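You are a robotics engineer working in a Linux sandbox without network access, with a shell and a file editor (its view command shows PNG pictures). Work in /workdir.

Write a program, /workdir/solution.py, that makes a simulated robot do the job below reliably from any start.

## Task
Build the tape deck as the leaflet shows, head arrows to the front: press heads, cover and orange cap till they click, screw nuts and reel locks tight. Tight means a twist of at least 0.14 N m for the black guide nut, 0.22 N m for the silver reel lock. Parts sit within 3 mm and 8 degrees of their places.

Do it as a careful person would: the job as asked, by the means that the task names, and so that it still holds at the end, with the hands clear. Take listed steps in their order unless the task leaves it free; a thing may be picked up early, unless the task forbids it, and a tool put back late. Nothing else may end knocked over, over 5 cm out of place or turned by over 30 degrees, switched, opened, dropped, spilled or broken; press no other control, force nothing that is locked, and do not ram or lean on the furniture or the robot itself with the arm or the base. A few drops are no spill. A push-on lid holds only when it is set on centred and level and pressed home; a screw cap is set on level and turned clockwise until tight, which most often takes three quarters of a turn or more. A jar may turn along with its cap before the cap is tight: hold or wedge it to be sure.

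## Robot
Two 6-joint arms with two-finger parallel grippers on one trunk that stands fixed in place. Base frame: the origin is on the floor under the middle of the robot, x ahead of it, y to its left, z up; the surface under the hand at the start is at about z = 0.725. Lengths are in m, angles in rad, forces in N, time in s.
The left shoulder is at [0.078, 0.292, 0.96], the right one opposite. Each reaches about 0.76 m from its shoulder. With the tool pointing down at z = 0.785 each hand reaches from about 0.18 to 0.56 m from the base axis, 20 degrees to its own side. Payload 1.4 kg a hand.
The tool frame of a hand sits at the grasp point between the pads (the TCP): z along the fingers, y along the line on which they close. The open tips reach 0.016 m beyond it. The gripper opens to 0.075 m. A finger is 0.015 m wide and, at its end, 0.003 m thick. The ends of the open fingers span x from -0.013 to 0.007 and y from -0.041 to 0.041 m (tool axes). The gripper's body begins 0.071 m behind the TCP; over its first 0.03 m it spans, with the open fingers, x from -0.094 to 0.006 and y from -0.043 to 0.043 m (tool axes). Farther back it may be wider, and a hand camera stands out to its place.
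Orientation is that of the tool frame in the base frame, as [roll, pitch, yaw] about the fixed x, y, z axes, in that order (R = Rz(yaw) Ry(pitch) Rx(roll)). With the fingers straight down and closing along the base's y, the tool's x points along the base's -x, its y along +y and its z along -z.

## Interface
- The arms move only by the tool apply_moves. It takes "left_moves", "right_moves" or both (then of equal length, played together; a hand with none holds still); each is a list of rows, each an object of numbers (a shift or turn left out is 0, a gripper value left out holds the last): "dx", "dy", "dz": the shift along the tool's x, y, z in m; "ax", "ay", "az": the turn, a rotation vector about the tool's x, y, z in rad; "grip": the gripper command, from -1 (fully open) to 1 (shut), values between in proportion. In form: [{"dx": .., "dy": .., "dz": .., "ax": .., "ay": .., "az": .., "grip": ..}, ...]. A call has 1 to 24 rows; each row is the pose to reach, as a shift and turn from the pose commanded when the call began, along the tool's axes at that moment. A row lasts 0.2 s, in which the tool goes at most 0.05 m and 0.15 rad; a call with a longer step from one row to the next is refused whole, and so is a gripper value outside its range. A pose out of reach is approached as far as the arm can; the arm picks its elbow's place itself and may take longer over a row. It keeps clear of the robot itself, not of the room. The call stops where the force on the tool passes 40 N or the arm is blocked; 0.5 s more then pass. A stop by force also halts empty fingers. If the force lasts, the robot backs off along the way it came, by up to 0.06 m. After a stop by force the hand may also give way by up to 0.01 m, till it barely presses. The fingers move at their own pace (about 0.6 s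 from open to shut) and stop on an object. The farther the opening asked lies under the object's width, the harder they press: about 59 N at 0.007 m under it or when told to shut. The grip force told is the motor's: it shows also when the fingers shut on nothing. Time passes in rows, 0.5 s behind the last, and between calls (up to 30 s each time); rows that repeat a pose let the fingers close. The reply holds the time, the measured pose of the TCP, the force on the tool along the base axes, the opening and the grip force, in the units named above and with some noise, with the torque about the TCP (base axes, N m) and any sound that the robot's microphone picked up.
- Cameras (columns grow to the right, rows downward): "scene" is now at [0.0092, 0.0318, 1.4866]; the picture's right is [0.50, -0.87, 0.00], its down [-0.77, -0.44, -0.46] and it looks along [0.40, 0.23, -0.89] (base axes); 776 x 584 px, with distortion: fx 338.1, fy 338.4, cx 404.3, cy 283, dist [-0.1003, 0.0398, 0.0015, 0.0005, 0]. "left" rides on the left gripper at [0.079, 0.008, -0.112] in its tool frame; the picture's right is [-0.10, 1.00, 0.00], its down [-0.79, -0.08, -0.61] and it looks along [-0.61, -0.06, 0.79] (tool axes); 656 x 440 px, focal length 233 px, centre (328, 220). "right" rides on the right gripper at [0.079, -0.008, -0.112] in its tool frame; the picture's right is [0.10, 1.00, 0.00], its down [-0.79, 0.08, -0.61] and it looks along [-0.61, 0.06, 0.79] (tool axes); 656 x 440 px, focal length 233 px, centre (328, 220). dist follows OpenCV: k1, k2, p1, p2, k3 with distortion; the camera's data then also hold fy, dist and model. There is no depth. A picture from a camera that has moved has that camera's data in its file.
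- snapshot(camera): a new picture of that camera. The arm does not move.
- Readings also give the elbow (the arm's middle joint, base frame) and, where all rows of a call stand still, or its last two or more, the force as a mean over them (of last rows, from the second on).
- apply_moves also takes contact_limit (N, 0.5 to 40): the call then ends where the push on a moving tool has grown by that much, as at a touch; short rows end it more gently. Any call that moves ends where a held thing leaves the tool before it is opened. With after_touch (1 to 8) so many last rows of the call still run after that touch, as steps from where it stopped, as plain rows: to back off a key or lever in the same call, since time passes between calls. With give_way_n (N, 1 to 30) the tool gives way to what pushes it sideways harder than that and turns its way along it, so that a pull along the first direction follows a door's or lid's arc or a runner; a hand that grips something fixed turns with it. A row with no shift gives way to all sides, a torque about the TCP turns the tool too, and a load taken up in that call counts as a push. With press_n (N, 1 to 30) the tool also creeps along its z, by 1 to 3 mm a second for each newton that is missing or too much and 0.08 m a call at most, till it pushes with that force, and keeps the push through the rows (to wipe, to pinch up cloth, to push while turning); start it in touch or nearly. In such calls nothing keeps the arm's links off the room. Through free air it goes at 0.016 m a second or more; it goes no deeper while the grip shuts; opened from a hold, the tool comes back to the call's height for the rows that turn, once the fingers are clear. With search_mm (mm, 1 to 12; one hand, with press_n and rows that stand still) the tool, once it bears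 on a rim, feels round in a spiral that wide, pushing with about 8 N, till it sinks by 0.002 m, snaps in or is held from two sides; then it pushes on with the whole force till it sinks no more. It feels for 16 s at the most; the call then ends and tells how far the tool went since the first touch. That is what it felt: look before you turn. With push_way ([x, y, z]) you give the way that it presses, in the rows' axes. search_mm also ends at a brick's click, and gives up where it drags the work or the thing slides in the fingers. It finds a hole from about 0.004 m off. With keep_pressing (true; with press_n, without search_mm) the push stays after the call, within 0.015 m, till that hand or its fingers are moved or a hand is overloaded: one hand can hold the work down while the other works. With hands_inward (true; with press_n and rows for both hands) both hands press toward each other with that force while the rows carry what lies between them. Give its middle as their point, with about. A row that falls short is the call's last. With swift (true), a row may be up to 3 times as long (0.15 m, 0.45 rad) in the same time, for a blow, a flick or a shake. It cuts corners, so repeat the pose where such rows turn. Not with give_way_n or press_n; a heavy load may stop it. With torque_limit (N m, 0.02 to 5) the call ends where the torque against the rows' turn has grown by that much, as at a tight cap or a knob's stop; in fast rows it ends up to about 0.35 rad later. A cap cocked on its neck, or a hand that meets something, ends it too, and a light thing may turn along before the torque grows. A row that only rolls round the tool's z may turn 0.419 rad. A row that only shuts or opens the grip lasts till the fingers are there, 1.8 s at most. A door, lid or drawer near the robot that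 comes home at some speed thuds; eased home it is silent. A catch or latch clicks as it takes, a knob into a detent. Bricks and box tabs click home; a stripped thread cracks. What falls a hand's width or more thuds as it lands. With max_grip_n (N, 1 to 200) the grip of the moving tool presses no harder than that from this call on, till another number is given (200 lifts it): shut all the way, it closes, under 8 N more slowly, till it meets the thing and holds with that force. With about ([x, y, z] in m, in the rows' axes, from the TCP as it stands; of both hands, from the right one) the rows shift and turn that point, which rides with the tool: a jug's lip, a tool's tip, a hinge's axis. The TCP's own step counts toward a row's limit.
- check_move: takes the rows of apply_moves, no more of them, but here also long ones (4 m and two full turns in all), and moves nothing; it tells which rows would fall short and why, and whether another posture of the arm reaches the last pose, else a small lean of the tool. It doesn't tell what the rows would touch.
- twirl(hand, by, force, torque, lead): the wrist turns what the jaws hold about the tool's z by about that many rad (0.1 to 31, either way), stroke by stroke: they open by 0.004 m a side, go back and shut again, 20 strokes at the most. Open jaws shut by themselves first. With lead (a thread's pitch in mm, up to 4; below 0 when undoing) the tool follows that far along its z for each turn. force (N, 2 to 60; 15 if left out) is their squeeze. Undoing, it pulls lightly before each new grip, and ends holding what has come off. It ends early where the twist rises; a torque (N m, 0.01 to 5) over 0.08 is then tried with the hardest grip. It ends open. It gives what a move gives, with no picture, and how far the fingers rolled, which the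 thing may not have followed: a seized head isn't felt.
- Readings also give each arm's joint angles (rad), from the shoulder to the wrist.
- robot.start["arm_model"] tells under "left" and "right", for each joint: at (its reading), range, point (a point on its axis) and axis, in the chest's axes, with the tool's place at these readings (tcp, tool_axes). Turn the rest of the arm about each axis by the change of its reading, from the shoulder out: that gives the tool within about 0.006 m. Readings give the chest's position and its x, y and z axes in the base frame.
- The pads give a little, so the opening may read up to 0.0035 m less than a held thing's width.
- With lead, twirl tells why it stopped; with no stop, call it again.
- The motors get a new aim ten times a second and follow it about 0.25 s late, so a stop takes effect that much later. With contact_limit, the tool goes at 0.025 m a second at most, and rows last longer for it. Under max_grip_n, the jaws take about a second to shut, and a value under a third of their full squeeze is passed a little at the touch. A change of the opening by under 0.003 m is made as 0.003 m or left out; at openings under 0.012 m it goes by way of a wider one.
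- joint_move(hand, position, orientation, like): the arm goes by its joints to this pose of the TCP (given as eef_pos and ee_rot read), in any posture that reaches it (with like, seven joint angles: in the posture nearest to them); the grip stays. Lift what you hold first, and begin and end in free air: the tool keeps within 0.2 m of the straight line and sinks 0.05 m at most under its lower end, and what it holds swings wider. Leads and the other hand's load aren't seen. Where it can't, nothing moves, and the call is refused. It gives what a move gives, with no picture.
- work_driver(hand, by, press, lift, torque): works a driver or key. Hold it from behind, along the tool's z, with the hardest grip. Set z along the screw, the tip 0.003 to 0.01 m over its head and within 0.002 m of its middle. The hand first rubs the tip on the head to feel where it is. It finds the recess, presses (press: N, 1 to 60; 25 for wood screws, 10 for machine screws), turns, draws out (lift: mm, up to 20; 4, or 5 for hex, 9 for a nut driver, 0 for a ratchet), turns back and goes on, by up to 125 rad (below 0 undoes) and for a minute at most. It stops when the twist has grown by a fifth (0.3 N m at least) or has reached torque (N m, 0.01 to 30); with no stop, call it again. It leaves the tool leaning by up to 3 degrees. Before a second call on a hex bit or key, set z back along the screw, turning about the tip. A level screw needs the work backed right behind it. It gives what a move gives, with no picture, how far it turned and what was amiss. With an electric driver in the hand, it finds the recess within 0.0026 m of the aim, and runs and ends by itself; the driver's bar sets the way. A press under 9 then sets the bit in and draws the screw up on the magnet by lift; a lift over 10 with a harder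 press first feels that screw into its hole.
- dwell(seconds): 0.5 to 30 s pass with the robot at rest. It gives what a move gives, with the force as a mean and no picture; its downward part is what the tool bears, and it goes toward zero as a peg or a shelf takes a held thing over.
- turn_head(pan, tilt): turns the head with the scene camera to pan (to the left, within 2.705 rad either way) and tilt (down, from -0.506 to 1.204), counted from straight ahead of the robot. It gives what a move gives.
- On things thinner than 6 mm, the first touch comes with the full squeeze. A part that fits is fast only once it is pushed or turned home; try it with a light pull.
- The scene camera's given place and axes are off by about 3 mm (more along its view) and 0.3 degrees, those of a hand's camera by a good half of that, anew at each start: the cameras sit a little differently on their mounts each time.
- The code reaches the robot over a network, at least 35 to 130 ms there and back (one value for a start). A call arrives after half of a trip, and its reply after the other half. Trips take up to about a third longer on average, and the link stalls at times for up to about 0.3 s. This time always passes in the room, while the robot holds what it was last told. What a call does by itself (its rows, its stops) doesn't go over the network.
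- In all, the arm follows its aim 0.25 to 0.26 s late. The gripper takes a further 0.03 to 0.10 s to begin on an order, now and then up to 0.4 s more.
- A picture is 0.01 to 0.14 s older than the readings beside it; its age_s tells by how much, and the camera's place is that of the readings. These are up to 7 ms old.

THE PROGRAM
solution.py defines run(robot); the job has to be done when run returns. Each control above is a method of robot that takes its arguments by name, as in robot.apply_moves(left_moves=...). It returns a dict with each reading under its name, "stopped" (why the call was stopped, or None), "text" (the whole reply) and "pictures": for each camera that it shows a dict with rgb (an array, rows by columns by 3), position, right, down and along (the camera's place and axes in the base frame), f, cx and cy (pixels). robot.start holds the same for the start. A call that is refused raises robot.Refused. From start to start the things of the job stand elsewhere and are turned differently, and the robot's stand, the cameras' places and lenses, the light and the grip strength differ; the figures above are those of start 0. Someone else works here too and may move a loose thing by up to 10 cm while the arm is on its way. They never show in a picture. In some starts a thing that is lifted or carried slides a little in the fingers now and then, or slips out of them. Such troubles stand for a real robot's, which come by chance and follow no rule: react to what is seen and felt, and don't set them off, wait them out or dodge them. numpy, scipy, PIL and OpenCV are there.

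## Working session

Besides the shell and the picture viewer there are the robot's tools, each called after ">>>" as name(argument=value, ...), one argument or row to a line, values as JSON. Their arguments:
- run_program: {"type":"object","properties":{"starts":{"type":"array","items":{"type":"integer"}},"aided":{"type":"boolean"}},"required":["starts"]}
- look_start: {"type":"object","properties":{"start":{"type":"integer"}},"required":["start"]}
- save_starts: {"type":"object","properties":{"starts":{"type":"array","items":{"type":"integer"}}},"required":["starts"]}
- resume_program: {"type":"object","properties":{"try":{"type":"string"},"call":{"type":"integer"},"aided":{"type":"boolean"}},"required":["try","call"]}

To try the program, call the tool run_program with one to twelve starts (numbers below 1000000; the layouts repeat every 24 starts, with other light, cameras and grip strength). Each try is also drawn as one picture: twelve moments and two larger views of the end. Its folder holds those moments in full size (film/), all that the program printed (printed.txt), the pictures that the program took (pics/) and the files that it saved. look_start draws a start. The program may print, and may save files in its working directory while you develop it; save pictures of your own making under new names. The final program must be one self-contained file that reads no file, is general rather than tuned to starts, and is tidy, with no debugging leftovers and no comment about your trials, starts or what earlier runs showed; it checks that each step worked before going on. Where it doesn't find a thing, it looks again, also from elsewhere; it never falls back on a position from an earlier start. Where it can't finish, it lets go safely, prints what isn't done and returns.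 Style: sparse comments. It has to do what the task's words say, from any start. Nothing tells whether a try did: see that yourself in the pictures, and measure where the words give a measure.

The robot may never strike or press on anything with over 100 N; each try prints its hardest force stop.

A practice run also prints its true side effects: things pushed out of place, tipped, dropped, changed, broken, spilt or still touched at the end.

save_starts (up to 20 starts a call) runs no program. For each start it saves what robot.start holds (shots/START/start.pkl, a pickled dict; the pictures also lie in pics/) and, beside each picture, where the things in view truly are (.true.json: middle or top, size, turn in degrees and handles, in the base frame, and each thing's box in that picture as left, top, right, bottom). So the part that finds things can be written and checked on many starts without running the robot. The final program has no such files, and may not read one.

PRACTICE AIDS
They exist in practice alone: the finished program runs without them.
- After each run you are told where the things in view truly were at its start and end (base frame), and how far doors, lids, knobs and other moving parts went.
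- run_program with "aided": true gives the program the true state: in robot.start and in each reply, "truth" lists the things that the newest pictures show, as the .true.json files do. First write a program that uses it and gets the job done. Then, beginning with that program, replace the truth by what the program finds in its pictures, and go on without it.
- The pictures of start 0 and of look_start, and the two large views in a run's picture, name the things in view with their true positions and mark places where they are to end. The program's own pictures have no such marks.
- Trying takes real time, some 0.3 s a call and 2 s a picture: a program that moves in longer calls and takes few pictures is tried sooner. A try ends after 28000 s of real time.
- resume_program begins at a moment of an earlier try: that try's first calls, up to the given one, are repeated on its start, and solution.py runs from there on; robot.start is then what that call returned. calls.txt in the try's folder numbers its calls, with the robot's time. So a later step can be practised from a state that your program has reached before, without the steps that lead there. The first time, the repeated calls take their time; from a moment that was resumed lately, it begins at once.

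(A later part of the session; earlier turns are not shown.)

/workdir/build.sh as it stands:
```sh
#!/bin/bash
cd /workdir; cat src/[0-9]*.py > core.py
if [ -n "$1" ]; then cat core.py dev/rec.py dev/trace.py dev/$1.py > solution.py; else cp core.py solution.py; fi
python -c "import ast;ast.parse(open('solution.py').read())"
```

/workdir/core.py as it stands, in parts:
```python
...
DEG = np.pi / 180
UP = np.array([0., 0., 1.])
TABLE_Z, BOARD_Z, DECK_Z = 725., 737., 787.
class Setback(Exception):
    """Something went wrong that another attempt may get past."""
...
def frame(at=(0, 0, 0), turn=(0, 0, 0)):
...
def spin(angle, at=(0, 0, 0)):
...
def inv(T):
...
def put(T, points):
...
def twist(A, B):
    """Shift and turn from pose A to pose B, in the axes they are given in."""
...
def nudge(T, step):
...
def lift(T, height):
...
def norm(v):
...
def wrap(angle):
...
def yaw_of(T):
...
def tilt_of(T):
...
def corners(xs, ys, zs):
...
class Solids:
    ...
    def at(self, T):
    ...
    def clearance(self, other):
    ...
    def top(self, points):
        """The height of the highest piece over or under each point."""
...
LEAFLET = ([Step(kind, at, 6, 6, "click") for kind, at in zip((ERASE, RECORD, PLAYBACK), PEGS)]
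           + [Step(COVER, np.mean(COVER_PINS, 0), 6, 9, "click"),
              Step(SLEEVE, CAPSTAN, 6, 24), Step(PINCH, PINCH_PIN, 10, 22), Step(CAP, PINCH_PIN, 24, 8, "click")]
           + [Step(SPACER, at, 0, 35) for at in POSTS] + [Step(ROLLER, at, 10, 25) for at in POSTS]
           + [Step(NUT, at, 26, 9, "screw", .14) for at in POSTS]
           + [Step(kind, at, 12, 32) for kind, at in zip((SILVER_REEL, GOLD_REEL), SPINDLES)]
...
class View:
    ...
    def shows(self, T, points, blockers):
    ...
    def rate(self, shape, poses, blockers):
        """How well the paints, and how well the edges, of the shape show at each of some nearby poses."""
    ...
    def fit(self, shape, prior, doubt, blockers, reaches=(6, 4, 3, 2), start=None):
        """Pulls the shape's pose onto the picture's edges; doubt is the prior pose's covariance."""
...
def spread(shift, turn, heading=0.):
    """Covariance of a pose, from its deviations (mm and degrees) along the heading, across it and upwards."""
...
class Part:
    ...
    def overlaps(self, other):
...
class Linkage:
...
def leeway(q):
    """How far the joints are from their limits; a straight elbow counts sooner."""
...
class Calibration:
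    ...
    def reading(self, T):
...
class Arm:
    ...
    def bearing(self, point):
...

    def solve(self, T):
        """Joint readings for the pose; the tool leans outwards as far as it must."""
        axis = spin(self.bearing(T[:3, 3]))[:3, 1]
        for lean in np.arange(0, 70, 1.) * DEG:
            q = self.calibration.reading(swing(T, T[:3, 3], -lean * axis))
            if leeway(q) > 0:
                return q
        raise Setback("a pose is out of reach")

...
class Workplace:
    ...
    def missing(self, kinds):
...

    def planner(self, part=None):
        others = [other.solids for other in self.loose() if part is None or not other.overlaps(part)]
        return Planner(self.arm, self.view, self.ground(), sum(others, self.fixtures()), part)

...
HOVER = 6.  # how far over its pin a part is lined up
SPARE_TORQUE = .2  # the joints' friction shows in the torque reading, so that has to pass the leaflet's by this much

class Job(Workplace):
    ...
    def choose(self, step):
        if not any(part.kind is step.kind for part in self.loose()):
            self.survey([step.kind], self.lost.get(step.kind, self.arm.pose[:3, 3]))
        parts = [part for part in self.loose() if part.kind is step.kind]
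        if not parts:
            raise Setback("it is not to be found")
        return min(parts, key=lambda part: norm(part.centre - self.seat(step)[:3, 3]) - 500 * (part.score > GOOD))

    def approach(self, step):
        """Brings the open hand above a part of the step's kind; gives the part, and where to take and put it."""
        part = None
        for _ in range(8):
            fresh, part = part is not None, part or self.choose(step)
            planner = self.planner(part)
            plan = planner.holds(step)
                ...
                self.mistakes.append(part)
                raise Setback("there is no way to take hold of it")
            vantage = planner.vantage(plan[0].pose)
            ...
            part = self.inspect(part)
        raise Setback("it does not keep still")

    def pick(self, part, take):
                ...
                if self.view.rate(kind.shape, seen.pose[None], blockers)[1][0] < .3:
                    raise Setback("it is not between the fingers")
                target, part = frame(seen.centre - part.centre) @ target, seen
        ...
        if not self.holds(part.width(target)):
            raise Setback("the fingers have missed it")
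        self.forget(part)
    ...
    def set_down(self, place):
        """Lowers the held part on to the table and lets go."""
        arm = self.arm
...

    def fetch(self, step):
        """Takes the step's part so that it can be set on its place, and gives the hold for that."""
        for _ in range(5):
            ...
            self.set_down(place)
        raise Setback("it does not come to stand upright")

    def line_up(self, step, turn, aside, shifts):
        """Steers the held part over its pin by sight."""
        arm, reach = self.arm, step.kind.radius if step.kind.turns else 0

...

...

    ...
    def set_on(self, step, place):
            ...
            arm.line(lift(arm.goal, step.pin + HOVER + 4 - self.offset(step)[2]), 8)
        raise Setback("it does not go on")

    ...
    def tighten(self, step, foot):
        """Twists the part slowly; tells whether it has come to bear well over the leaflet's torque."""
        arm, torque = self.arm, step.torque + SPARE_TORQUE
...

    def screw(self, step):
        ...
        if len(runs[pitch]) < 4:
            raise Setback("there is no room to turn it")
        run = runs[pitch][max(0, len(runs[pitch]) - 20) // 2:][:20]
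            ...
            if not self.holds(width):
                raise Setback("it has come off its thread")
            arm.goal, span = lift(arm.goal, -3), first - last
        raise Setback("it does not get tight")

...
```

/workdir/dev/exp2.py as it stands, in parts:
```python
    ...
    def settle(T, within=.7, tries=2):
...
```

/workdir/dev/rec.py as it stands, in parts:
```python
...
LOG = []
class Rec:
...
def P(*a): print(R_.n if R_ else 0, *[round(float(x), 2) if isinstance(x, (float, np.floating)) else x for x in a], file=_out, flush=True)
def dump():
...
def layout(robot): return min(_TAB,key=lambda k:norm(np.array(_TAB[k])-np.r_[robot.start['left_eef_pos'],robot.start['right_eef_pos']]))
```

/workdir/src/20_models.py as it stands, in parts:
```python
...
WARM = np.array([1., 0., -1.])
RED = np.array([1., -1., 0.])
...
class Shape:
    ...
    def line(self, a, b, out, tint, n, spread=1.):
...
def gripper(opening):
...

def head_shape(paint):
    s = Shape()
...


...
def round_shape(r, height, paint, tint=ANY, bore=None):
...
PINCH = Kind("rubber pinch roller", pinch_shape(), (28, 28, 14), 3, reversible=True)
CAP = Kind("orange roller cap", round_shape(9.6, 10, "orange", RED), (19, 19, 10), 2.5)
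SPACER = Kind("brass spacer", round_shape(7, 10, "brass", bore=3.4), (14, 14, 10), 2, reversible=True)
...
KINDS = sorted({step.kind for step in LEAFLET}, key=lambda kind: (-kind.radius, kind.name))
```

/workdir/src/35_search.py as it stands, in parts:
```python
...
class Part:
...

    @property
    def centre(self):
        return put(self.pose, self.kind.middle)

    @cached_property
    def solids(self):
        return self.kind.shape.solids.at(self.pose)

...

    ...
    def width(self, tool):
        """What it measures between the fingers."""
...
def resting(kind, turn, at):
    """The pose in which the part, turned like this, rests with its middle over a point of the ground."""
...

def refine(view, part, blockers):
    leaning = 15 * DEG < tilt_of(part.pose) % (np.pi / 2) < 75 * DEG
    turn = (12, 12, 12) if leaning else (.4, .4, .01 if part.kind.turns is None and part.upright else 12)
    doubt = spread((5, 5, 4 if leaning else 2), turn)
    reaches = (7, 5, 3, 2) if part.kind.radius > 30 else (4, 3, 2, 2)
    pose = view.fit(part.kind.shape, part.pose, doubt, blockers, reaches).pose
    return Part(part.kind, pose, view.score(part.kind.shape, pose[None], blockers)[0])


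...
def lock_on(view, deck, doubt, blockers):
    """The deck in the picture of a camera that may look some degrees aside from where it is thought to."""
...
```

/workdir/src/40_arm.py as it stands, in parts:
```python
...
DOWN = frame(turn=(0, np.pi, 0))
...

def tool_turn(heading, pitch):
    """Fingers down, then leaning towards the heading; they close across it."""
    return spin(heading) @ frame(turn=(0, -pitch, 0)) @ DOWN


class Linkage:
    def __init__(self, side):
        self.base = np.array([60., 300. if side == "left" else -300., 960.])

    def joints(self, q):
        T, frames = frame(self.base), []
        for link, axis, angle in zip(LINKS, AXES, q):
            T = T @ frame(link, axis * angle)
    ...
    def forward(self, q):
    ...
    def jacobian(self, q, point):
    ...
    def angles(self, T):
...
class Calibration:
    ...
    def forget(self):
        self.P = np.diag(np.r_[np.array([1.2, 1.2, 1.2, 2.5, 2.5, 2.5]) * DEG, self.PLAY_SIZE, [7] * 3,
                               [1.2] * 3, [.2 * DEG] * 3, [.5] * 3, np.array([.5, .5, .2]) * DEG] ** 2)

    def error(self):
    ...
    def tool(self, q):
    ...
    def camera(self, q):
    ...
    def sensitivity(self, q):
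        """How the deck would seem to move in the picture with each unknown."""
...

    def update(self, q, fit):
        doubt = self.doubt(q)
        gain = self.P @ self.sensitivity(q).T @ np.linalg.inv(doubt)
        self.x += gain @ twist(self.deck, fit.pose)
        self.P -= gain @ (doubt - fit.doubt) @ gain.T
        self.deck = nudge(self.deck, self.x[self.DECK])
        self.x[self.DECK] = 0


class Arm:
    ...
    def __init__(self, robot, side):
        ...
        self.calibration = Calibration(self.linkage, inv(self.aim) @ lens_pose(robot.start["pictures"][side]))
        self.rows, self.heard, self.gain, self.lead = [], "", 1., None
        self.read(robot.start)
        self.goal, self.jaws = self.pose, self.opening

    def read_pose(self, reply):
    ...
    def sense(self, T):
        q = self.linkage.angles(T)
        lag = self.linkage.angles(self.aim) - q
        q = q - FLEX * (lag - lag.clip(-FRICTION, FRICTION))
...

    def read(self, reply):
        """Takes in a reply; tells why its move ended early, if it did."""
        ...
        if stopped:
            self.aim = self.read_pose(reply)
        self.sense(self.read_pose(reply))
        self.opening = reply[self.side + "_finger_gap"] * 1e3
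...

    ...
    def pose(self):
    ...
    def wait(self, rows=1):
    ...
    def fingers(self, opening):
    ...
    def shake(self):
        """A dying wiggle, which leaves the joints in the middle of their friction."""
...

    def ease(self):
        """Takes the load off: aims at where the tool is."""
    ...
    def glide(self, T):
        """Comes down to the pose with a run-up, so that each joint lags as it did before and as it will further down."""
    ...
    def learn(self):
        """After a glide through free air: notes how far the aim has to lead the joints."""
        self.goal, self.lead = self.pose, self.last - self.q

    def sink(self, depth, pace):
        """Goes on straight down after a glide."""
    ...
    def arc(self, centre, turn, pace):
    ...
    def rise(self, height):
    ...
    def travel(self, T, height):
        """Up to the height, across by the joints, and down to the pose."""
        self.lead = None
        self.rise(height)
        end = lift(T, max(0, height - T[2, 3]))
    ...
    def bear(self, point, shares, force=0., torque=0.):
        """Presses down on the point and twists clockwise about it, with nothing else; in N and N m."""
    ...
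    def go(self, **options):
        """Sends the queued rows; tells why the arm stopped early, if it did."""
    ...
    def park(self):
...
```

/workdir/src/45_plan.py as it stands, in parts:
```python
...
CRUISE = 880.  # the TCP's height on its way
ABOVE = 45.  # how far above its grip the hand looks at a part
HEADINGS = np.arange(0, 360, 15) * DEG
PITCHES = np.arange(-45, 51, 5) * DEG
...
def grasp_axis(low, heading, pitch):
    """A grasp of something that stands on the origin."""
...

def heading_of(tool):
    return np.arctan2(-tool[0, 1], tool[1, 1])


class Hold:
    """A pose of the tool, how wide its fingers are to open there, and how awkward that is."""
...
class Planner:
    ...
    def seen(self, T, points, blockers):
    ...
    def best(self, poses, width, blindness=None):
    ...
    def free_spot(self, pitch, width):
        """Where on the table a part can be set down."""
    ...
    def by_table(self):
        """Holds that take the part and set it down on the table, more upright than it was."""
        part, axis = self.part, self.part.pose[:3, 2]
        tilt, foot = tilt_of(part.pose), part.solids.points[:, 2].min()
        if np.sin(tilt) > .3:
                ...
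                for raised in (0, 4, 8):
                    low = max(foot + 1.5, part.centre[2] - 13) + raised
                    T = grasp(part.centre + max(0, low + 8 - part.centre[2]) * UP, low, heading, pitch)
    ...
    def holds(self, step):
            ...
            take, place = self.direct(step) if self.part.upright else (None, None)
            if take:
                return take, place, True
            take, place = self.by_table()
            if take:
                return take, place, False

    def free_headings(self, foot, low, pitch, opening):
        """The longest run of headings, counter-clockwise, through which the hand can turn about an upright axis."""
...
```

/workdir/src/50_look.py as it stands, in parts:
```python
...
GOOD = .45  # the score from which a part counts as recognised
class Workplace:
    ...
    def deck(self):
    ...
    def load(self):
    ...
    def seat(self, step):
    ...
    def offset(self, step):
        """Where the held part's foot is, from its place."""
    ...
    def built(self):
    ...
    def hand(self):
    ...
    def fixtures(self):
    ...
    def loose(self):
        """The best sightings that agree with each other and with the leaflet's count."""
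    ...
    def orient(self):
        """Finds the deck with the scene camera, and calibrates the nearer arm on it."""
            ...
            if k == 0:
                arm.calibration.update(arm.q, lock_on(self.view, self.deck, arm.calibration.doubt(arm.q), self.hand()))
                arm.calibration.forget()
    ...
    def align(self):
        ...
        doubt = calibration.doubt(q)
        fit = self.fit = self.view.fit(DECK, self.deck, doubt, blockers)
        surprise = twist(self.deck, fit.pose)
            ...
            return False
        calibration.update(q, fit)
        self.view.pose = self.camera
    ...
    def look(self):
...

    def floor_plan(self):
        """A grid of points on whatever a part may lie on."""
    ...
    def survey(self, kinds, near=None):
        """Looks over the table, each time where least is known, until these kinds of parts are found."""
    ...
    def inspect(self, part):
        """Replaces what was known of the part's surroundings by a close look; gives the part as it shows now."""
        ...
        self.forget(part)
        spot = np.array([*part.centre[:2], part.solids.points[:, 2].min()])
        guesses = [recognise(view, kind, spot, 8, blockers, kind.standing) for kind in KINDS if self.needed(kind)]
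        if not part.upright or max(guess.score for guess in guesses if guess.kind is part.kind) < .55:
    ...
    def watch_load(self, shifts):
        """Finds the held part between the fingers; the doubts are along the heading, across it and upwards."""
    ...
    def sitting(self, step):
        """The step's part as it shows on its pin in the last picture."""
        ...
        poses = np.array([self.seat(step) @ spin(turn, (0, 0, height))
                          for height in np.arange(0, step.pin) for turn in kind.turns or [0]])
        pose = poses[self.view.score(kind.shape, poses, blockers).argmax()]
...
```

View /workdir/v/a.png

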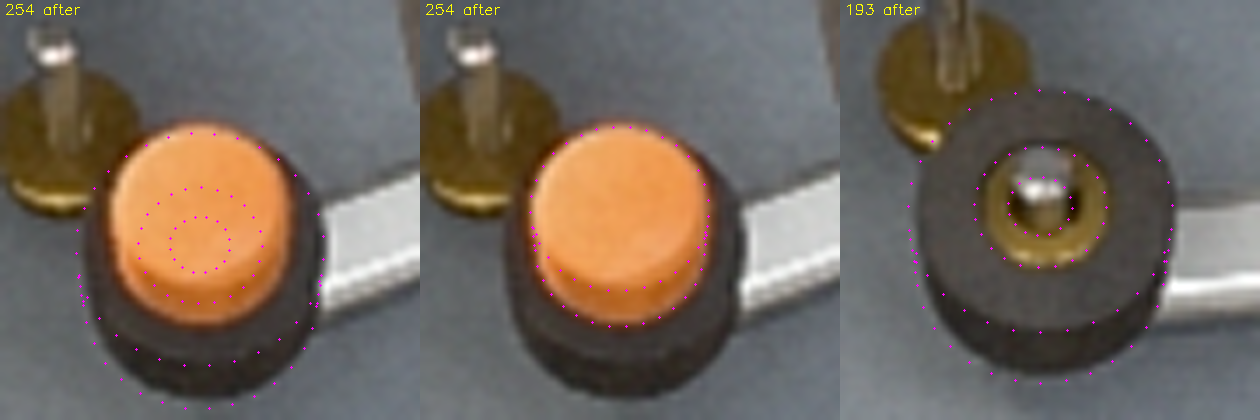

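```bash
cd /workdir && cp -r src /tmp/src_013 && python - <<'E'
import re
def sub(path, a, b, n=1):
    s=open(path).read(); assert s.count(a)>=1, (path,a); open(path,'w').write(s.replace(a,b) if n==0 else s.replace(a,b,n))
m='src/20_models.py'
sub(m,'round_shape(9.6, 10, "orange", RED), (19, 19, 10), 2.5)','round_shape(9.6, 10, "orange", WARM), (19, 19, 10), 3.5)')
sub(m,'''def head_shape(paint):''','''def fingertips(T, opening):
    return put(T, corners((-7.5, 7), (-opening / 2 - 2, opening / 2 + 2), [16]))


def head_shape(paint):''')
s='src/35_search.py'
sub(s,'''    @property
    def upright(self):''','''    @property
    def low(self):
        return self.solids.points[:, 2].min()

    @property
    def upright(self):''')
sub(s,'''def refine(view, part, blockers):
    leaning''','''def refine(view, part, blockers, raised=0.):
    """The match near a guess for a part that rests so much higher than the guess."""
    leaning''')
sub(s,"doubt = spread((5, 5, 4 if leaning else 2), turn)","doubt = spread((5, 5, 4 if leaning else .5 + part.kind.radius / 40), turn)")
sub(s,"pose = view.fit(part.kind.shape, part.pose, doubt, blockers, reaches).pose","pose = view.fit(part.kind.shape, lift(part.pose, raised), doubt, blockers, reaches, part.pose).pose")
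a='src/40_arm.py'
sub(a,'''def tool_turn(heading, pitch):
    """Fingers down, then leaning towards the heading; they close across it."""
    return spin(heading) @ frame(turn=(0, -pitch, 0)) @ DOWN
''','''def tool_turn(heading, pitch):
    """Fingers down, then leaning towards the heading; they close across it."""
    return spin(heading) @ frame(turn=(0, -pitch, 0)) @ DOWN


def heading_of(tool):
    return np.arctan2(-tool[0, 1], tool[1, 1])


def pitch_of(tool):
    return np.arcsin(tool[:3, 2] @ spin(heading_of(tool))[:3, 0])
''')
sub(a,"[1.2] * 3, [.2 * DEG] * 3, [.5] * 3, np.array([.5, .5, .2]) * DEG]","1.3, 1.3, 2, [.2 * DEG] * 3, .5, .5, .02, np.array([.5, .5, .2]) * DEG]")
sub(a,'''    def update(self, q, fit):
        doubt = self.doubt(q)
        gain = self.P @ self.sensitivity(q).T @ np.linalg.inv(doubt)
        self.x += gain @ twist(self.deck, fit.pose)
        self.P -= gain @ (doubt - fit.doubt) @ gain.T
        self.deck = nudge(self.deck, self.x[self.DECK])
        self.x[self.DECK] = 0
''','''    def correct(self, change):
        self.x += change
        self.deck = nudge(self.deck, self.x[self.DECK])
        self.x[self.DECK] = 0

    def saw(self, q, fit):
        doubt = self.doubt(q)
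        gain = self.P @ self.sensitivity(q).T @ np.linalg.inv(doubt)
        self.P -= gain @ (doubt - fit.doubt) @ gain.T
        self.correct(gain @ twist(self.deck, fit.pose))

    def touched(self, q, point, height):
        row = np.zeros(27)
        row[self.OFFSET] = row[self.PLAY] = self.linkage.jacobian(q + self.error(), point - self.x[self.SHIFT])[2]
        row[self.SHIFT] = UP
        gain = self.P @ row / (row @ self.P @ row + .3 ** 2)
        self.P -= np.outer(gain, row @ self.P)
        self.correct(gain * (height - point[2]))
''')
sub(a,'''        self.rows, self.heard, self.gain, self.lead = [], "", 1., None
''','''        self.rows, self.heard, self.gain = [], "", 1.
        self.lead, self.glides = None, 0
        self.adrift = False  # a stop leaves the robot's own aim known only roughly
''')
sub(a,"            self.aim = self.read_pose(reply)\n","            self.aim, self.adrift = self.read_pose(reply), True\n")
sub(a,'''        q = self.linkage.angles(T)
        lag =''','''        q = self.motors = self.linkage.angles(T)
        lag =''')
sub(a,'''    def ease(self):''','''    def settle(self):
        """In free air: finds the robot's aim again after a stop."""
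        if self.adrift:
            self.shake()
            self.adrift = bool(self.go())
            self.q = self.last = self.motors
            self.aim, self.goal = self.linkage.forward(self.q), self.pose

    def ease(self):''')
sub(a,'''        self.goal, self.lead = self.pose, self.last - self.q
''','''        self.goal, self.glides = self.pose, self.glides + 1
        self.lead = self.lead + (self.last - self.q - self.lead) / min(self.glides, 3)
''')
sub(a,"        self.lead = None\n        self.rise(height)","        self.lead, self.glides = None, 0\n        self.rise(height)")
p='src/45_plan.py'
sub(p,'''def heading_of(tool):
    return np.arctan2(-tool[0, 1], tool[1, 1])


''','')
sub(p,"tilt, foot = tilt_of(part.pose), part.solids.points[:, 2].min()","tilt = tilt_of(part.pose)")
sub(p,"low = max(foot + 1.5,","low = max(part.low + 1.5,")
sub(p,'''            if take:
                return take, place, True
            take, place = self.by_table()
            if take:
''','''            if take and self.seen(take.pose, self.part.centre[None], self.things).all():
                return take, place, True
            take, place = (take, self.free_spot(pitch_of(take.pose), step.kind.size[0])) if take else self.by_table()
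            if take:
''')
sub(p,'''    def free_headings(''','''    def overlook(self, step):
        """From where to look at a step's place."""
        foot = lift(self.deck @ step.seat, ABOVE)[:3, 3]
        poses = [frame(foot) @ grasp_axis(step.kind.tips, heading, pitch)
                 for heading in HEADINGS[::2] for pitch in PITCHES[PITCHES >= 0][::2]]
        return self.best(poses, step.kind.size[:2].min(), self.deck_unseen)

    def free_headings(''')
l='src/50_look.py'
sub(l,"arm.calibration.update(arm.q, lock_on(","arm.calibration.saw(arm.q, lock_on(")
sub(l,"calibration.update(q, fit)","calibration.saw(q, fit)")
sub(l,"fit = self.fit = self.view.fit(","fit = self.view.fit(")
sub(l,'''    def floor_plan(self):''','''    def feel(self, height):
        """Sinks after a glide until the fingertips rest on a surface of this height; gives the correction that makes."""
        arm = self.arm
        arm.sink(fingertips(arm.goal, arm.jaws)[:, 2].min() - height - 4, 7)
        arm.sink(11, 3)
        self.look()
        before, tips = arm.pose, fingertips(arm.pose, arm.opening)
        if abs(tips[:, 2].min() - height) < 5.5:
            arm.calibration.touched(arm.q, tips[tips[:, 2].argmin()], height)
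            self.view.pose = self.camera
        return arm.pose @ inv(before)

    def feel_deck(self):
        """A touch on the deck's bare middle tells how far the fingertips are from the camera."""
        above = frame(self.deck[:3, 3]) @ grasp_axis(20, 0, 10 * DEG)
        self.arm.jaws = 20
        self.arm.travel(above, CRUISE)
        self.arm.glide(above)
        self.feel(DECK_Z)

    def footing(self, part):
        """The point that the part rests over."""
        ground = self.ground().top(part.centre[None])[0]
        return np.array([*part.centre[:2], ground if abs(ground - part.low) < 6 else part.low])

    def floor_plan(self):''')
sub(l,"        spot = np.array([*part.centre[:2], part.solids.points[:, 2].min()])\n","        spot = self.footing(part)\n")
sub(l,"for turn in kind.turns or [0]])","for turn in ((0, np.pi) if kind.turns else [0])])")
E
cat > src/60_job.py <<'E'


# ---------------------------------------------------------------- the job

ATTEMPTS = 6
PECKS = [(0, 0), (0, 0), (1.2, 0), (-1.2, 0), (0, 1.2), (0, -1.2)]
HOVER = 6.  # how far over its pin a part is lined up
PRESENT = .27  # the score from which a part counts as seen on its pin
SPARE_TORQUE = .2  # the joints' friction shows in the torque reading, so that has to pass the leaflet's by this much


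class Job(Workplace):
    def __init__(self, robot):
        super().__init__(robot)
        self.clicked = None

    def holds(self, width):
        return -4.5 < self.arm.opening - width < 2

    def choose(self, step):
        if not any(part.kind is step.kind for part in self.loose()):
            self.survey([step.kind], self.lost.get(step.kind, self.arm.pose[:3, 3]))
        parts = [part for part in self.loose() if part.kind is step.kind]
        if not parts:
            raise Setback("it is not to be found")
        return min(parts, key=lambda part: norm(part.centre - self.seat(step)[:3, 3]) - 500 * (part.score > GOOD))

    def approach(self, step):
        """Brings the open hand above a part of the step's kind; gives the part, and where to take and put it."""
        part = None
        for _ in range(8):
            fresh, part = part is not None, part or self.choose(step)
            planner = self.planner(part)
            plan = planner.holds(step)
            if not plan:
                self.forget(part)
                self.mistakes.append(part)
                raise Setback("there is no way to take hold of it")
            vantage = planner.vantage(plan[0].pose)
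            way = twist(self.arm.pose, vantage)
            if fresh and norm(way[:3]) < 20 and norm(way[3:]) < .4:
                return part, *plan
            self.arm.jaws = plan[0].opening
            self.arm.travel(vantage, CRUISE)
            self.arm.glide(vantage)
            self.go()
            self.arm.learn()
            part = self.inspect(part)
        raise Setback("it does not keep still")

    def find_between_fingers(self, part, guess):
        """The part as the last picture shows it, unless the deck hides it."""
        if not self.view.shows(np.eye(4), part.centre[None], self.fixtures()).all():
            return part
        blockers = self.hand() + self.fixtures()
        part = refine(self.view, guess, blockers, self.footing(part)[2] - guess.low)
        if self.view.rate(part.kind.shape, part.pose[None], blockers)[1][0] < .3:
            raise Setback("it is not between the fingers")
        return part

    def straddle(self, part, take):
        """Brings the open fingers round the part, by way of a touch on the ground if there is room for that."""
        arm, grip = self.arm, frame(-part.centre) @ take.pose
        tips = fingertips(take.pose, take.opening)
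        ground = self.ground().top(tips).max()
        lowered = gripper(take.opening).at(lift(take.pose, ground - tips[:, 2].min()))
        touch = part.kind.radius < 30 and lowered.clearance(self.planner(part).things) > 4
        arm.jaws = take.opening
        arm.line(lift(take.pose, ABOVE))
        for _ in range(4):
            above = frame(part.centre + 24 * UP) @ grip
            arm.line(above, 12)
            arm.glide(above)
            if touch:
                part, touch = self.find_between_fingers(part, Part(part.kind, self.feel(ground) @ part.pose)), False
                continue
            arm.sink(24, 6)
            self.look()
            arm.learn()
            part = self.find_between_fingers(part, part)
            miss = twist(arm.pose, frame(part.centre) @ grip)[:3] @ spin(heading_of(grip))[:3, :3]
            if (np.abs(miss) < (2.2, 3, 1.5)).all():
                break
        return part

    def pick(self, part, take):
        arm, part = self.arm, self.straddle(part, take)
        arm.fingers(0)
        self.go(max_grip_n=200)
        if not self.holds(part.width(arm.pose)):
            raise Setback("the fingers have missed it")
        self.forget(part)
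        centred = frame(-put(inv(arm.pose), part.centre)[1] * arm.pose[:3, 1]) @ part.pose
        self.held = Part(part.kind, inv(self.camera) @ centred)
        self.taken = self.held.pose
        self.look()
        self.watch_load((1.5, .6, .5))
        self.taken = self.held.pose
        arm.line(lift(arm.goal, 25), 10)

    def release(self, opening):
        arm, self.held = self.arm, None
        arm.ease()
        arm.fingers(opening)
        arm.line(lift(arm.goal, np.clip(CRUISE + 30 - arm.goal[2, 3], 0, ABOVE)), 10)
        arm.wait(2)
        self.go()

    def set_down(self, place):
        """Lowers the held part on to the table and lets go."""
        arm = self.arm
        if place.pose is None:
            raise Setback("there is no room to set it down")
        gap = put(place.pose @ inv(arm.pose), self.load.solids.points)[:, 2].min() - TABLE_Z
        arm.travel(lift(place.pose, 25), CRUISE)
        arm.glide(lift(place.pose, 25))
        arm.sink(29 + min(gap, 1.5), 4)
        self.go()
        part = self.load
        self.release(place.opening)
        self.lost[part.kind] = part.centre
        self.inspect(Part(part.kind, resting(part.kind, np.eye(4), np.array([*part.centre[:2], TABLE_Z]))))

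    def fetch(self, step):
        """Takes the step's part so that it can be set on its place, and gives the hold for that."""
        for _ in range(5):
            part, take, place, direct = self.approach(step)
            self.pick(part, take)
            if direct:
                return place
            self.set_down(place)
        raise Setback("it does not come to stand upright")

    def line_up(self, step, turn, aside, shifts):
        """Steers the held part over its pin by sight."""
        arm, reach = self.arm, step.kind.radius if step.kind.turns else 0

        def wanted():
            return frame(aside) @ self.seat(step) @ spin(turn, (0, 0, step.pin + HOVER))

        for k in range(6):
            arm.glide(wanted() @ inv(self.load.pose) @ arm.pose)
            self.look()
            arm.learn()
            self.watch_load(shifts)
            miss = twist(self.load.pose, wanted())
            if norm(miss[:2]) + reach * abs(miss[5]) < (.45 if step.fixing == "click" else .7) + .08 * k and miss[2] < 3:
                break

    def depth(self, step):
        """How far the held part is on its pin."""
        return step.pin - self.offset(step)[2]

    def peck(self, step):
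        self.arm.sink((7 if step.fixing else 10) - self.depth(step), 2.5)
        self.go()
        return self.depth(step)

    def press(self, force, borne=0):
        self.arm.bear(self.load.centre, [*np.linspace(borne / force, 1, 4)[1:], 1], force=force)
        self.go()

    def click_home(self, step):
        """Presses harder and harder; tells whether the part has clicked."""
        arm, borne = self.arm, 0
        arm.heard = ""
        for force in (14, 20, 26, 32):
            self.press(force, borne)
            borne = force
            if "snap" in arm.heard or force >= 20 and self.depth(step) < 1.5:
                break
        arm.bear(self.load.centre, (.7, .4, .15, 0, 0), force=borne)
        self.go()
        if "snap" in arm.heard:
            self.clicked = step
        return self.clicked is step

    def start_thread(self, step):
        """Turns the part as far as the hand can go; tells whether it then holds against a light pull."""
        arm, foot = self.arm, self.seat(step)[:3, 3]
        headings = self.planner().free_headings(foot, step.kind.tips + 4, pitch_of(arm.pose), step.kind.size[0])
        span = np.clip(wrap(heading_of(arm.pose) - headings[0] - 2) + 2, 0, 3.3) if headings else 0
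        arm.arc(foot, -span * UP, .14)
        self.go()
        before = self.depth(step)
        arm.ease()
        arm.line(lift(arm.goal, 14), 4)
        arm.wait()
        self.go()
        if before - self.depth(step) < 4:
            return True
        arm.arc(foot, span * UP, .14)
        self.go()
        return False

    def lower(self, step):
        """Takes the part down its pin; tells whether it has come to its seat."""
        self.arm.sink(self.arm.goal[2, 3] - self.arm.pose[2, 3] + self.offset(step)[2] + 4, 5)
        self.go()
        if self.offset(step)[2] > 3:
            self.press(8)
        return self.offset(step)[2] < 3.5

    def set_on(self, step, place):
        """Gets the held part on to its pin: lowered to its seat, clicked home, or started on its thread."""
        arm, kind = self.arm, step.kind
        turn = yaw_of(inv(self.seat(step)) @ place.pose @ inv(arm.pose) @ self.load.pose)
        if kind.turns:
            turn = min(kind.turns, key=lambda other: abs(wrap(other - turn)))
        for _ in range(2):
            arm.travel(lift(self.seat(step) @ spin(turn), 58 - step.seat[2, 3]) @ inv(self.load.pose) @ arm.pose, CRUISE)
            arm.wait(2)
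            if self.look():
                break
            self.orient()
        shifts = (.6, .4, .6)
        self.watch_load(shifts)
        arm.line(lift(arm.goal, HOVER + 8 + self.depth(step)), 12)
        for aside in PECKS:
            self.line_up(step, turn, put(spin(heading_of(arm.pose)), (*aside, 0)), shifts)
            depth = self.peck(step)
            rested = inv(self.camera) @ lift(self.load.pose, depth)
            if step.fixing is None:
                if depth > 5.5 and self.lower(step):
                    return
            elif depth > -2.5 and (self.click_home if step.fixing == "click" else self.start_thread)(step):
                return
            if -7 < depth < 2.5:
                self.held.pose, self.taken, shifts = rested, rested, (1.5, .5, .2)
            arm.ease()
            arm.line(lift(arm.goal, HOVER + 4 + self.depth(step)), 8)
        self.go()
        raise Setback("it does not go on")

    def tighten(self, step, foot):
        """Twists the part slowly; tells whether it has come to bear well over the leaflet's torque."""
        arm, wanted = self.arm, step.torque + SPARE_TORQUE
        for extra in np.arange(.05, .5, .06):
            arm.bear(foot, (.8, 1, 1), force=1, torque=wanted + extra)
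            self.go(max_grip_n=200)
            if arm.torque[2] > wanted:
                return True
        return False

    def regrip(self, foot, heading, pitch, opening):
        """Lets go of a part on its thread, and takes it again from this heading."""
        arm = self.arm
        arm.ease()
        arm.fingers(opening)
        arm.settle()
        back = wrap(heading - heading_of(arm.goal) - 1.7) + 1.7
        arm.line(frame(foot) @ grasp_axis(4, heading - back, pitch), 8)
        arm.arc(foot, back * UP, .28)
        self.go(swift=True)
        arm.shake()
        arm.fingers(0)
        self.go(max_grip_n=25)

    def screw(self, step):
        arm, self.held, width = self.arm, None, step.kind.size[0]
        planner, foot, opening = self.planner(), self.seat(step)[:3, 3], width + 22
        runs = {pitch: planner.free_headings(foot, 4, pitch, opening) for pitch in PITCHES[PITCHES >= 0]}
        pitch = max(runs, key=lambda pitch: min(len(runs[pitch]), 20) - 6 * pitch)
        if len(runs[pitch]) < 4:
            raise Setback("there is no room to turn it")
        headings = runs[pitch][max(0, len(runs[pitch]) - 20) // 2:][:20]
        span, stiff = headings[-1] - headings[0], False
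        for _ in range(int(10 * 2 * np.pi / span)):
            self.regrip(foot, headings[-1], pitch, opening)
            if not self.holds(width):
                raise Setback("it has come off its thread")
            if stiff and self.tighten(step, foot):
                return self.release(opening)
            arm.goal = lift(arm.goal, -3)
            arm.arc(foot, -span * UP, .14)
            stiff = arm.go(torque_limit=.12, max_grip_n=25) or arm.torque[2] > .2
        raise Setback("it does not get tight")

    def finish(self, step):
        """Looks at the step's pin, and tells whether its part is there for good; one that sits amiss counts as loose."""
        self.look()
        part, kind = self.sitting(step), step.kind
        if part.score < PRESENT:
            return False
        if step.fixing == "screw":
            self.screw(step)
            return True
        miss = twist(self.seat(step), part.pose)
        askew = min(abs(wrap(miss[5] - turn)) for turn in kind.turns) if kind.turns else 0
        if miss[2] < 3.5 and askew < 8 * DEG and (step.fixing is None or self.clicked is step):
            return True
        self.sightings.append(part)
        return False

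    def mount(self, step):
        self.clicked = None
        place = self.fetch(step)
        self.set_on(step, place)
        if step.fixing == "screw":
            return self.screw(step)
        self.release(place.opening)
        if not self.finish(step):
            self.lost[step.kind] = self.seat(step)[:3, 3]
            raise Setback("it does not sit on its place")

    def recover(self, step):
        """Gets the hand clear; what it still holds stays on its pin, or else goes on the table."""
        arm = self.arm
        arm.rows, arm.last, arm.goal = [], arm.linkage.angles(arm.aim), arm.pose
        holding = self.held and self.holds(self.load.width(arm.pose))
        if holding and (self.depth(step) < 0 or norm(self.offset(step)[:2]) > 4):
            arm.ease()
            arm.rise(CRUISE)
            arm.settle()
            return self.set_down(self.planner().free_spot(pitch_of(arm.pose), arm.opening))
        if self.held:
            self.lost[step.kind] = self.load.centre
        self.release(min(arm.opening + 15, 75))
        arm.settle()

    def resume(self, step):
        """After a setback: gets clear, and tells whether the step could be finished with a part already on its pin."""
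        self.recover(step)
        overlook = self.planner().overlook(step)
        if overlook.pose is None:
            return False
        self.arm.jaws = overlook.opening
        self.arm.travel(overlook.pose, CRUISE)
        self.arm.wait(2)
        return self.finish(step)

    def carry_out(self, step):
        for attempt in range(ATTEMPTS):
            try:
                if not (attempt and self.resume(step)):
                    self.mount(step)
                return
            except Setback as setback:
                print(f"{step.kind.name}: {setback}")
        raise Setback(f"the {step.kind.name} has failed {ATTEMPTS} times")

    def build(self):
        self.orient()
        self.feel_deck()
        self.survey(KINDS)
        while self.todo:
            self.carry_out(self.todo[0])
            self.done.append(self.todo.pop(0))

    def withdraw(self):
        if self.arm:
            if self.todo:
                self.recover(self.todo[0])
            self.arm.park()
            self.go()


def run(robot):
    job = Job(robot)
    for stage in (job.build, job.withdraw):
        try:
            stage()
        except (Setback, robot.Refused) as trouble:
            print(f"Stopped: {trouble}")
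    print("Not done: " + ", ".join(step.kind.name for step in job.todo) if job.todo else "The deck is built.")
E
./build.sh && python -c "import core"
```

```text
(no output)
```

```bash
cd /workdir && python - <<'E'
def sub(path, a, b):
    s=open(path).read(); assert s.count(a)==1, (path,a,s.count(a)); open(path,'w').write(s.replace(a,b))
j='src/60_job.py'
sub(j,"span = np.clip(wrap(heading_of(arm.pose) - headings[0] - 2) + 2, 0, 3.3) if headings else 0","span = np.clip(-arm.turn_to(headings[0]), 0, 3.3) if headings else 0")
sub(j,"back = wrap(heading - heading_of(arm.goal) - 1.7) + 1.7","back = arm.turn_to(heading)")
sub(j,"self.sightings.append(part)\n        return False","self.sightings.append(Part(kind, part.pose))\n        return False")
sub(j,"self.release(min(arm.opening + 15, 75))","self.release(arm.jaws or min(arm.opening + 15, 75))")
sub(j,'''            self.carry_out(self.todo[0])
            self.done.append(self.todo.pop(0))
''','''            self.carry_out(self.todo[0])
            self.tick_off()
''')
sub('src/50_look.py','''    def planner(self''','''    def tick_off(self):
        self.done.append(self.todo.pop(0))
        pin = self.seat(self.done[-1])[:2, 3]
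        self.sightings = [part for part in self.sightings if norm(part.centre[:2] - pin) > 10]

    def planner(self''')
sub('src/50_look.py',"grasp_axis(20, 0, 10 * DEG)","grasp_axis(20, 0, 20 * DEG)")
sub('src/40_arm.py','''    def solve(self, T):''','''    def turn_to(self, heading):
        """The turn from the hand's heading to this one, the way round that the wrist can go."""
        ahead = self.bearing(self.goal[:3, 3])
        return wrap(heading - ahead) - wrap(heading_of(self.goal) - ahead)

    def solve(self, T):''')
E
cat > dev/trace.py <<'E'

import traceback as _tb
class Traced(Job):
    tag = 'start'; step = None
    def true(s, kind, near):
        things = getattr(s.robot, 'things', None)
        if not things: return None
        for t in things:
            if 'deck' in t['name']: s.TD = spin(t['yaw'] * DEG, (t['centre'][0] * 1e3, t['centre'][1] * 1e3, t['centre'][2] * 1e3 + 3))
        if not hasattr(s, 'TD'): return None
        C = s.deck @ inv(s.TD); c = [(put(C, np.array(t['centre']) * 1e3), t) for t in things if t['name'] == kind.name]
        if not c: return None
        p, t = min(c, key=lambda x: norm(x[0] - near))
        return p, t['yaw'] * DEG + yaw_of(C), t['tilt']
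    def err(s, part):
        t = s.true(part.kind, part.centre)
        if t is None: return f"tilt {tilt_of(part.pose) / DEG:.0f}"
        return f"t-e {(t[0] - part.centre).round(1)}" + (f" yaw {wrap(t[1] - yaw_of(part.pose)) / DEG:.0f}" if part.kind.turns else '') + f" tilt {t[2]}/{tilt_of(part.pose) / DEG:.0f}"
    def align(s):
        before = s.arm.pose; s.aligned = Job.align(s)
        LOG.append(dict(tag=s.tag, pic=s.robot.pic, truth=getattr(s.robot, 'things', None), q=s.arm.q, tool=s.arm.pose, cam=s.camera, deck=s.deck, board=s.board, opening=s.arm.opening,
                        aligned=s.aligned, aim=s.arm.aim, gain=s.arm.gain, done=[LEAFLET.index(x) for x in s.done], step=s.step, held=s.held and (s.held.kind.name, s.held.pose)))
        P('   look', s.tag, '' if s.aligned else 'NOT ALIGNED', twist(before, s.arm.pose)[:3])
        return s.aligned
    def orient(s): P('ORIENT'); Job.orient(s)
    def survey(s, kinds, near=None):
        s.tag = 'survey'; Job.survey(s, kinds, near)
        P('SURVEY', [k.name for k in s.missing(kinds)], '; '.join(f"{p.kind.name.split()[-2][:5]} {p.kind.name.split()[-1]} {p.score:.2f} {p.centre.round()} t{tilt_of(p.pose) / DEG:.0f}" for p in s.loose()))
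    def inspect(s, part):
        s.tag = 'above'; r = Job.inspect(s, part)
        P(' inspect', r and f"{r.score:.2f} moved {(r.centre - part.centre).round(1)} {s.err(r)}", [(p.kind.name, round(float(p.score), 2)) for p in s.sightings if p.overlaps(part) and p is not r] or ''); return r
    def feel(s, h):
        C = Job.feel(s, h); p = s.arm.pose[:3, 3]; P(' feel', h, 'corr', (p - put(inv(C), p)).round(1), 'tips', fingertips(s.arm.pose, s.arm.opening)[:, 2].min() - h, 'Fz', s.arm.force[2], 'mount', s.arm.calibration.x[15:18].round(1)); return C
    def find_between_fingers(s, part, guess):
        r = Job.find_between_fingers(s, part, guess)
        P('  between', 'blind' if r is part else round(float(r.score), 2), s.err(r), 'miss', twist(s.arm.pose, frame(r.centre) @ s.grip)[:3].round(1)); return r
    def approach(s, step):
        r = part, take, place, direct = Job.approach(s, step); c = s.arm.calibration; s.grip = frame(-part.centre) @ take.pose
        P(' plan', direct, part.centre.round(), 'pitch', round(pitch_of(take.pose) / DEG), 'take', round(take.cost), round(take.opening), (c.reading(take.pose) / DEG).round(), 'place', round(place.cost), round(place.opening), (c.reading(place.pose) / DEG).round()); return r
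    def pick(s, part, take):
        s.tag = 'pick'; Job.pick(s, part, take); P(' picked', s.arm.opening, 'tips', fingertips(s.arm.pose, s.arm.opening)[:, 2].min() - s.load.low)
    def watch_load(s, *a):
        old = s.load; Job.watch_load(s, *a); LOG[-1]['held'] = (s.held.kind.name, s.held.pose); LOG[-1]['taken'] = s.taken
        P('  load', s.held.score, 'ch', (s.load.centre - old.centre).round(1), s.err(s.load), *(('off', s.offset(LEAFLET[s.step]).round(1)) if s.tag == 'hover' else ()))
    def line_up(s, step, turn, aside, *a):
        s.tag = 'hover'; n = s.robot.n; Job.line_up(s, step, turn, aside, *a); s.aside = aside; s.passes = (s.robot.n - n) // 2
    def set_on(s, *a): s.tag = 'hover'; return Job.set_on(s, *a)
    def release(s, *a): s.tag = 'after'; return Job.release(s, *a)
    def set_down(s, place): P(' SETDOWN'); Job.set_down(s, place)
    def peck(s, step):
        e = s.err(s.load); d = Job.peck(s, step); P(' PECK', s.passes, s.aside[:2].round(1), 'depth', d, 'off', s.offset(step)[:2].round(1), 'F', s.arm.force, e); return d
    def click_home(s, step):
        n = len(s.robot.calls); r = Job.click_home(s, step); P(' CLICK', r, [c[3]['left_contact_force'][2] for c in s.robot.calls[n:]], repr(s.arm.heard), s.offset(step).round(1)); return r
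    def start_thread(s, step):
        h = heading_of(s.arm.pose); n = len(s.robot.calls); r = Job.start_thread(s, step); P(' THREAD', r, 'turned', round(wrap(h - heading_of(s.arm.pose)) / DEG), s.offset(step).round(1), [(c[3]['left_eef_pos'][2], c[3]['left_contact_force'][2]) for c in s.robot.calls[n:]]); return r
    def lower(s, step):
        r = Job.lower(s, step); P(' lowered', r, s.offset(step).round(1), s.arm.force); return r
    def regrip(s, foot, *a):
        m, f = s.arm.torque[2], s.arm.force; h = heading_of(s.arm.pose); Job.regrip(s, foot, *a)
        P('  stroke M', m, 'F', f, 'from', round(h / DEG), 'to', round(heading_of(s.arm.pose) / DEG), 'pads', (put(s.arm.pose, (0, 0, 10)) - foot).round(1), s.arm.opening)
    def tighten(s, step, foot):
        n = len(s.robot.calls); h = heading_of(s.arm.pose); r = Job.tighten(s, step, foot)
        P(' TIGHTEN', r, wrap(h - heading_of(s.arm.pose)) / DEG, [c[3]['left_ft_torque'][2] for c in s.robot.calls[n:]], s.robot.calls[-1][3]['left_gripper_force']); return r
    def sitting(s, step):
        s.tag = 'after'; p = Job.sitting(s, step); t = s.true(step.kind, p.centre); m = twist(s.seat(step), p.pose)
        P(' SITS', p.score, m[:3].round(1), round(m[5] / DEG), 'truth', t and ((t[0] - put(s.seat(step), step.kind.middle)).round(1), round(wrap(t[1] - yaw_of(s.deck)) / DEG), t[2])); return p
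    def carry_out(s, step):
        s.step = LEAFLET.index(step); P('==', s.step, step.kind.name, 'clock', s.robot.clock, 'cpu', round(_time.process_time())); Job.carry_out(s, step); dump()
    def resume(s, step): P('RESUME'); return Job.resume(s, step)
_print = print
def print(*a, **k):
    if 'file' not in k: _print(R_.n, 'PRINT', *a, file=_out, flush=True)
    _print(*a, **k)
_run = run
def traced(robot, job):
    global R_, Job
    R_ = robot = Rec(robot); base = Job; P('layout', layout(robot))
    made = job(robot)
    try:
        for stage in (made.build, made.withdraw):
            try: stage()
            except (Setback, robot.Refused) as trouble: print(f"Stopped: {trouble}")
        print('todo', len(made.todo))
    except Exception: P(_tb.format_exc()); print(_tb.format_exc()[-500:])
    P('END', robot.clock, _time.process_time()); dump()
E
cat > dev/full.py <<'E'

def run(robot): traced(robot, Traced)
E
cat > dev/e5.py <<'E'

class J(Traced):
    def build(s):
        first = {7: [0, 1, 2, 3], 12: [5, 6, 4, 0], 0: [8, 10, 12], 1: [14, 16], 3: [4, 5, 6], 2: [7, 9, 8, 10], 6: [7, 9, 8, 10], 11: [0, 1, 2, 3], 22: [7, 9, 11]}[layout(s.robot)]
        s.orient(); s.feel_deck(); s.survey(KINDS)
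        for i in first:
            s.todo.remove(LEAFLET[i]); s.todo.insert(0, LEAFLET[i]); s.carry_out(s.todo[0]); s.tick_off()
        s.todo = []
def run(robot): traced(robot, J)
E
cat > dev/o.sh <<'E'
#!/bin/bash
# o.sh run_start [from-regex] [width] [drop-regex]: condensed log
sed -n "/${2:-==}/,\$p" /workdir/runs/$1/out.txt | grep -v "look \|${4:-zzzz}" | sed 's/  */ /g; s/\[ /[/g; s/ \]/]/g; s/array(//g; s/\. / /g; s/\.\]/]/g' | cut -c1-${3:-150}
E
./build.sh e5 && cat dev/fake.py && python - <<'E'
from core import *
lk=Linkage('left')
for x,y in((510,270),(560,370)):
    print(leeway(lk.angles(frame((x,y,787))@grasp_axis(20,0,20*DEG))), leeway(lk.angles(frame((x,y,787))@grasp_axis(60,0,20*DEG))))
E
```

```text
# kinematic stand-in, to catch plain errors before a real try
import pickle,json,sys,numpy as np
sys.path.insert(0,'/workdir')
from scipy.spatial.transform import Rotation as Rot
class Fake:
    class Refused(Exception): pass
    def __init__(s,n):
        import core;s.c=core;s.start=pickle.load(open(f'/workdir/shots/{n}/start.pkl','rb'));s.S=dict(s.start);s.n=0
        s.T={h:core.frame(np.array(s.S[h+'_eef_pos'])*1e3,Rot.from_euler('xyz',s.S[h+'_ee_rot']).as_rotvec()) for h in('left','right')}
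        s.M={h:core.inv(s.T[h])@core.lens_pose(s.start['pictures'][h]) for h in s.T};s.truth=[]
        for c in('scene','left','right'):
            for t in json.load(open(f'/workdir/shots/{n}/pics/000_{c}.true.json'))['things']:
                if not any(t['centre']==u['centre'] for u in s.truth): s.truth.append(t)
    def reply(s):
        for h,T in s.T.items():
            T=s.c.lift(T,max(0,getattr(s,'floor',0)-T[2,3]));s.S[h+'_eef_pos']=(T[:3,3]/1e3).tolist();s.S[h+'_ee_rot']=Rot.from_matrix(T[:3,:3]).as_euler('xyz').tolist()
        s.n+=1
        if s.n%9==0: s.S['left_contact_force']=[0,0,36]
        else: s.S['left_contact_force']=[0,0,0]
        return dict(s.S,truth=s.truth)
    def apply_moves(s,left_moves=None,right_moves=None,**k):
        for h,rows in(('left',left_moves),('right',right_moves)):
            if not rows: continue
            assert len(rows)<=24;b=np.zeros(6)
            for r in rows:
                v=np.array([r[k] for k in('dx','dy','dz','ax','ay','az')]);assert np.linalg.norm((v-b)[:3])<.05 and np.linalg.norm((v-b)[3:])<.15;b=v
                if 'grip' in r: s.S[h+'_finger_gap']=.0375*(1-r['grip'])
            s.T[h]=s.T[h]@s.c.frame(v[:3]*1e3,v[3:])
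        return s.reply()
    def twirl(s,**k): return s.reply()
    def dwell(s,**k): return s.reply()
    def snapshot(s,camera):
        p=dict(s.start['pictures'][camera])
        if camera!='scene':
            C=s.T[camera]@s.M[camera];p.update(position=C[:3,3]/1e3,right=C[:3,0],down=C[:3,1],along=C[:3,2],rgb=np.zeros_like(p['rgb']))
        return dict(pictures={camera:p},truth=s.truth)
if __name__=='__main__':
    import os;os.makedirs('/tmp/f',exist_ok=True);os.chdir('/tmp/f');import solution;solution.run(Fake(int(sys.argv[1])))
0.9873617509625808 0.8535559943432288
0.7460326361602421 0.6533109718942722
```

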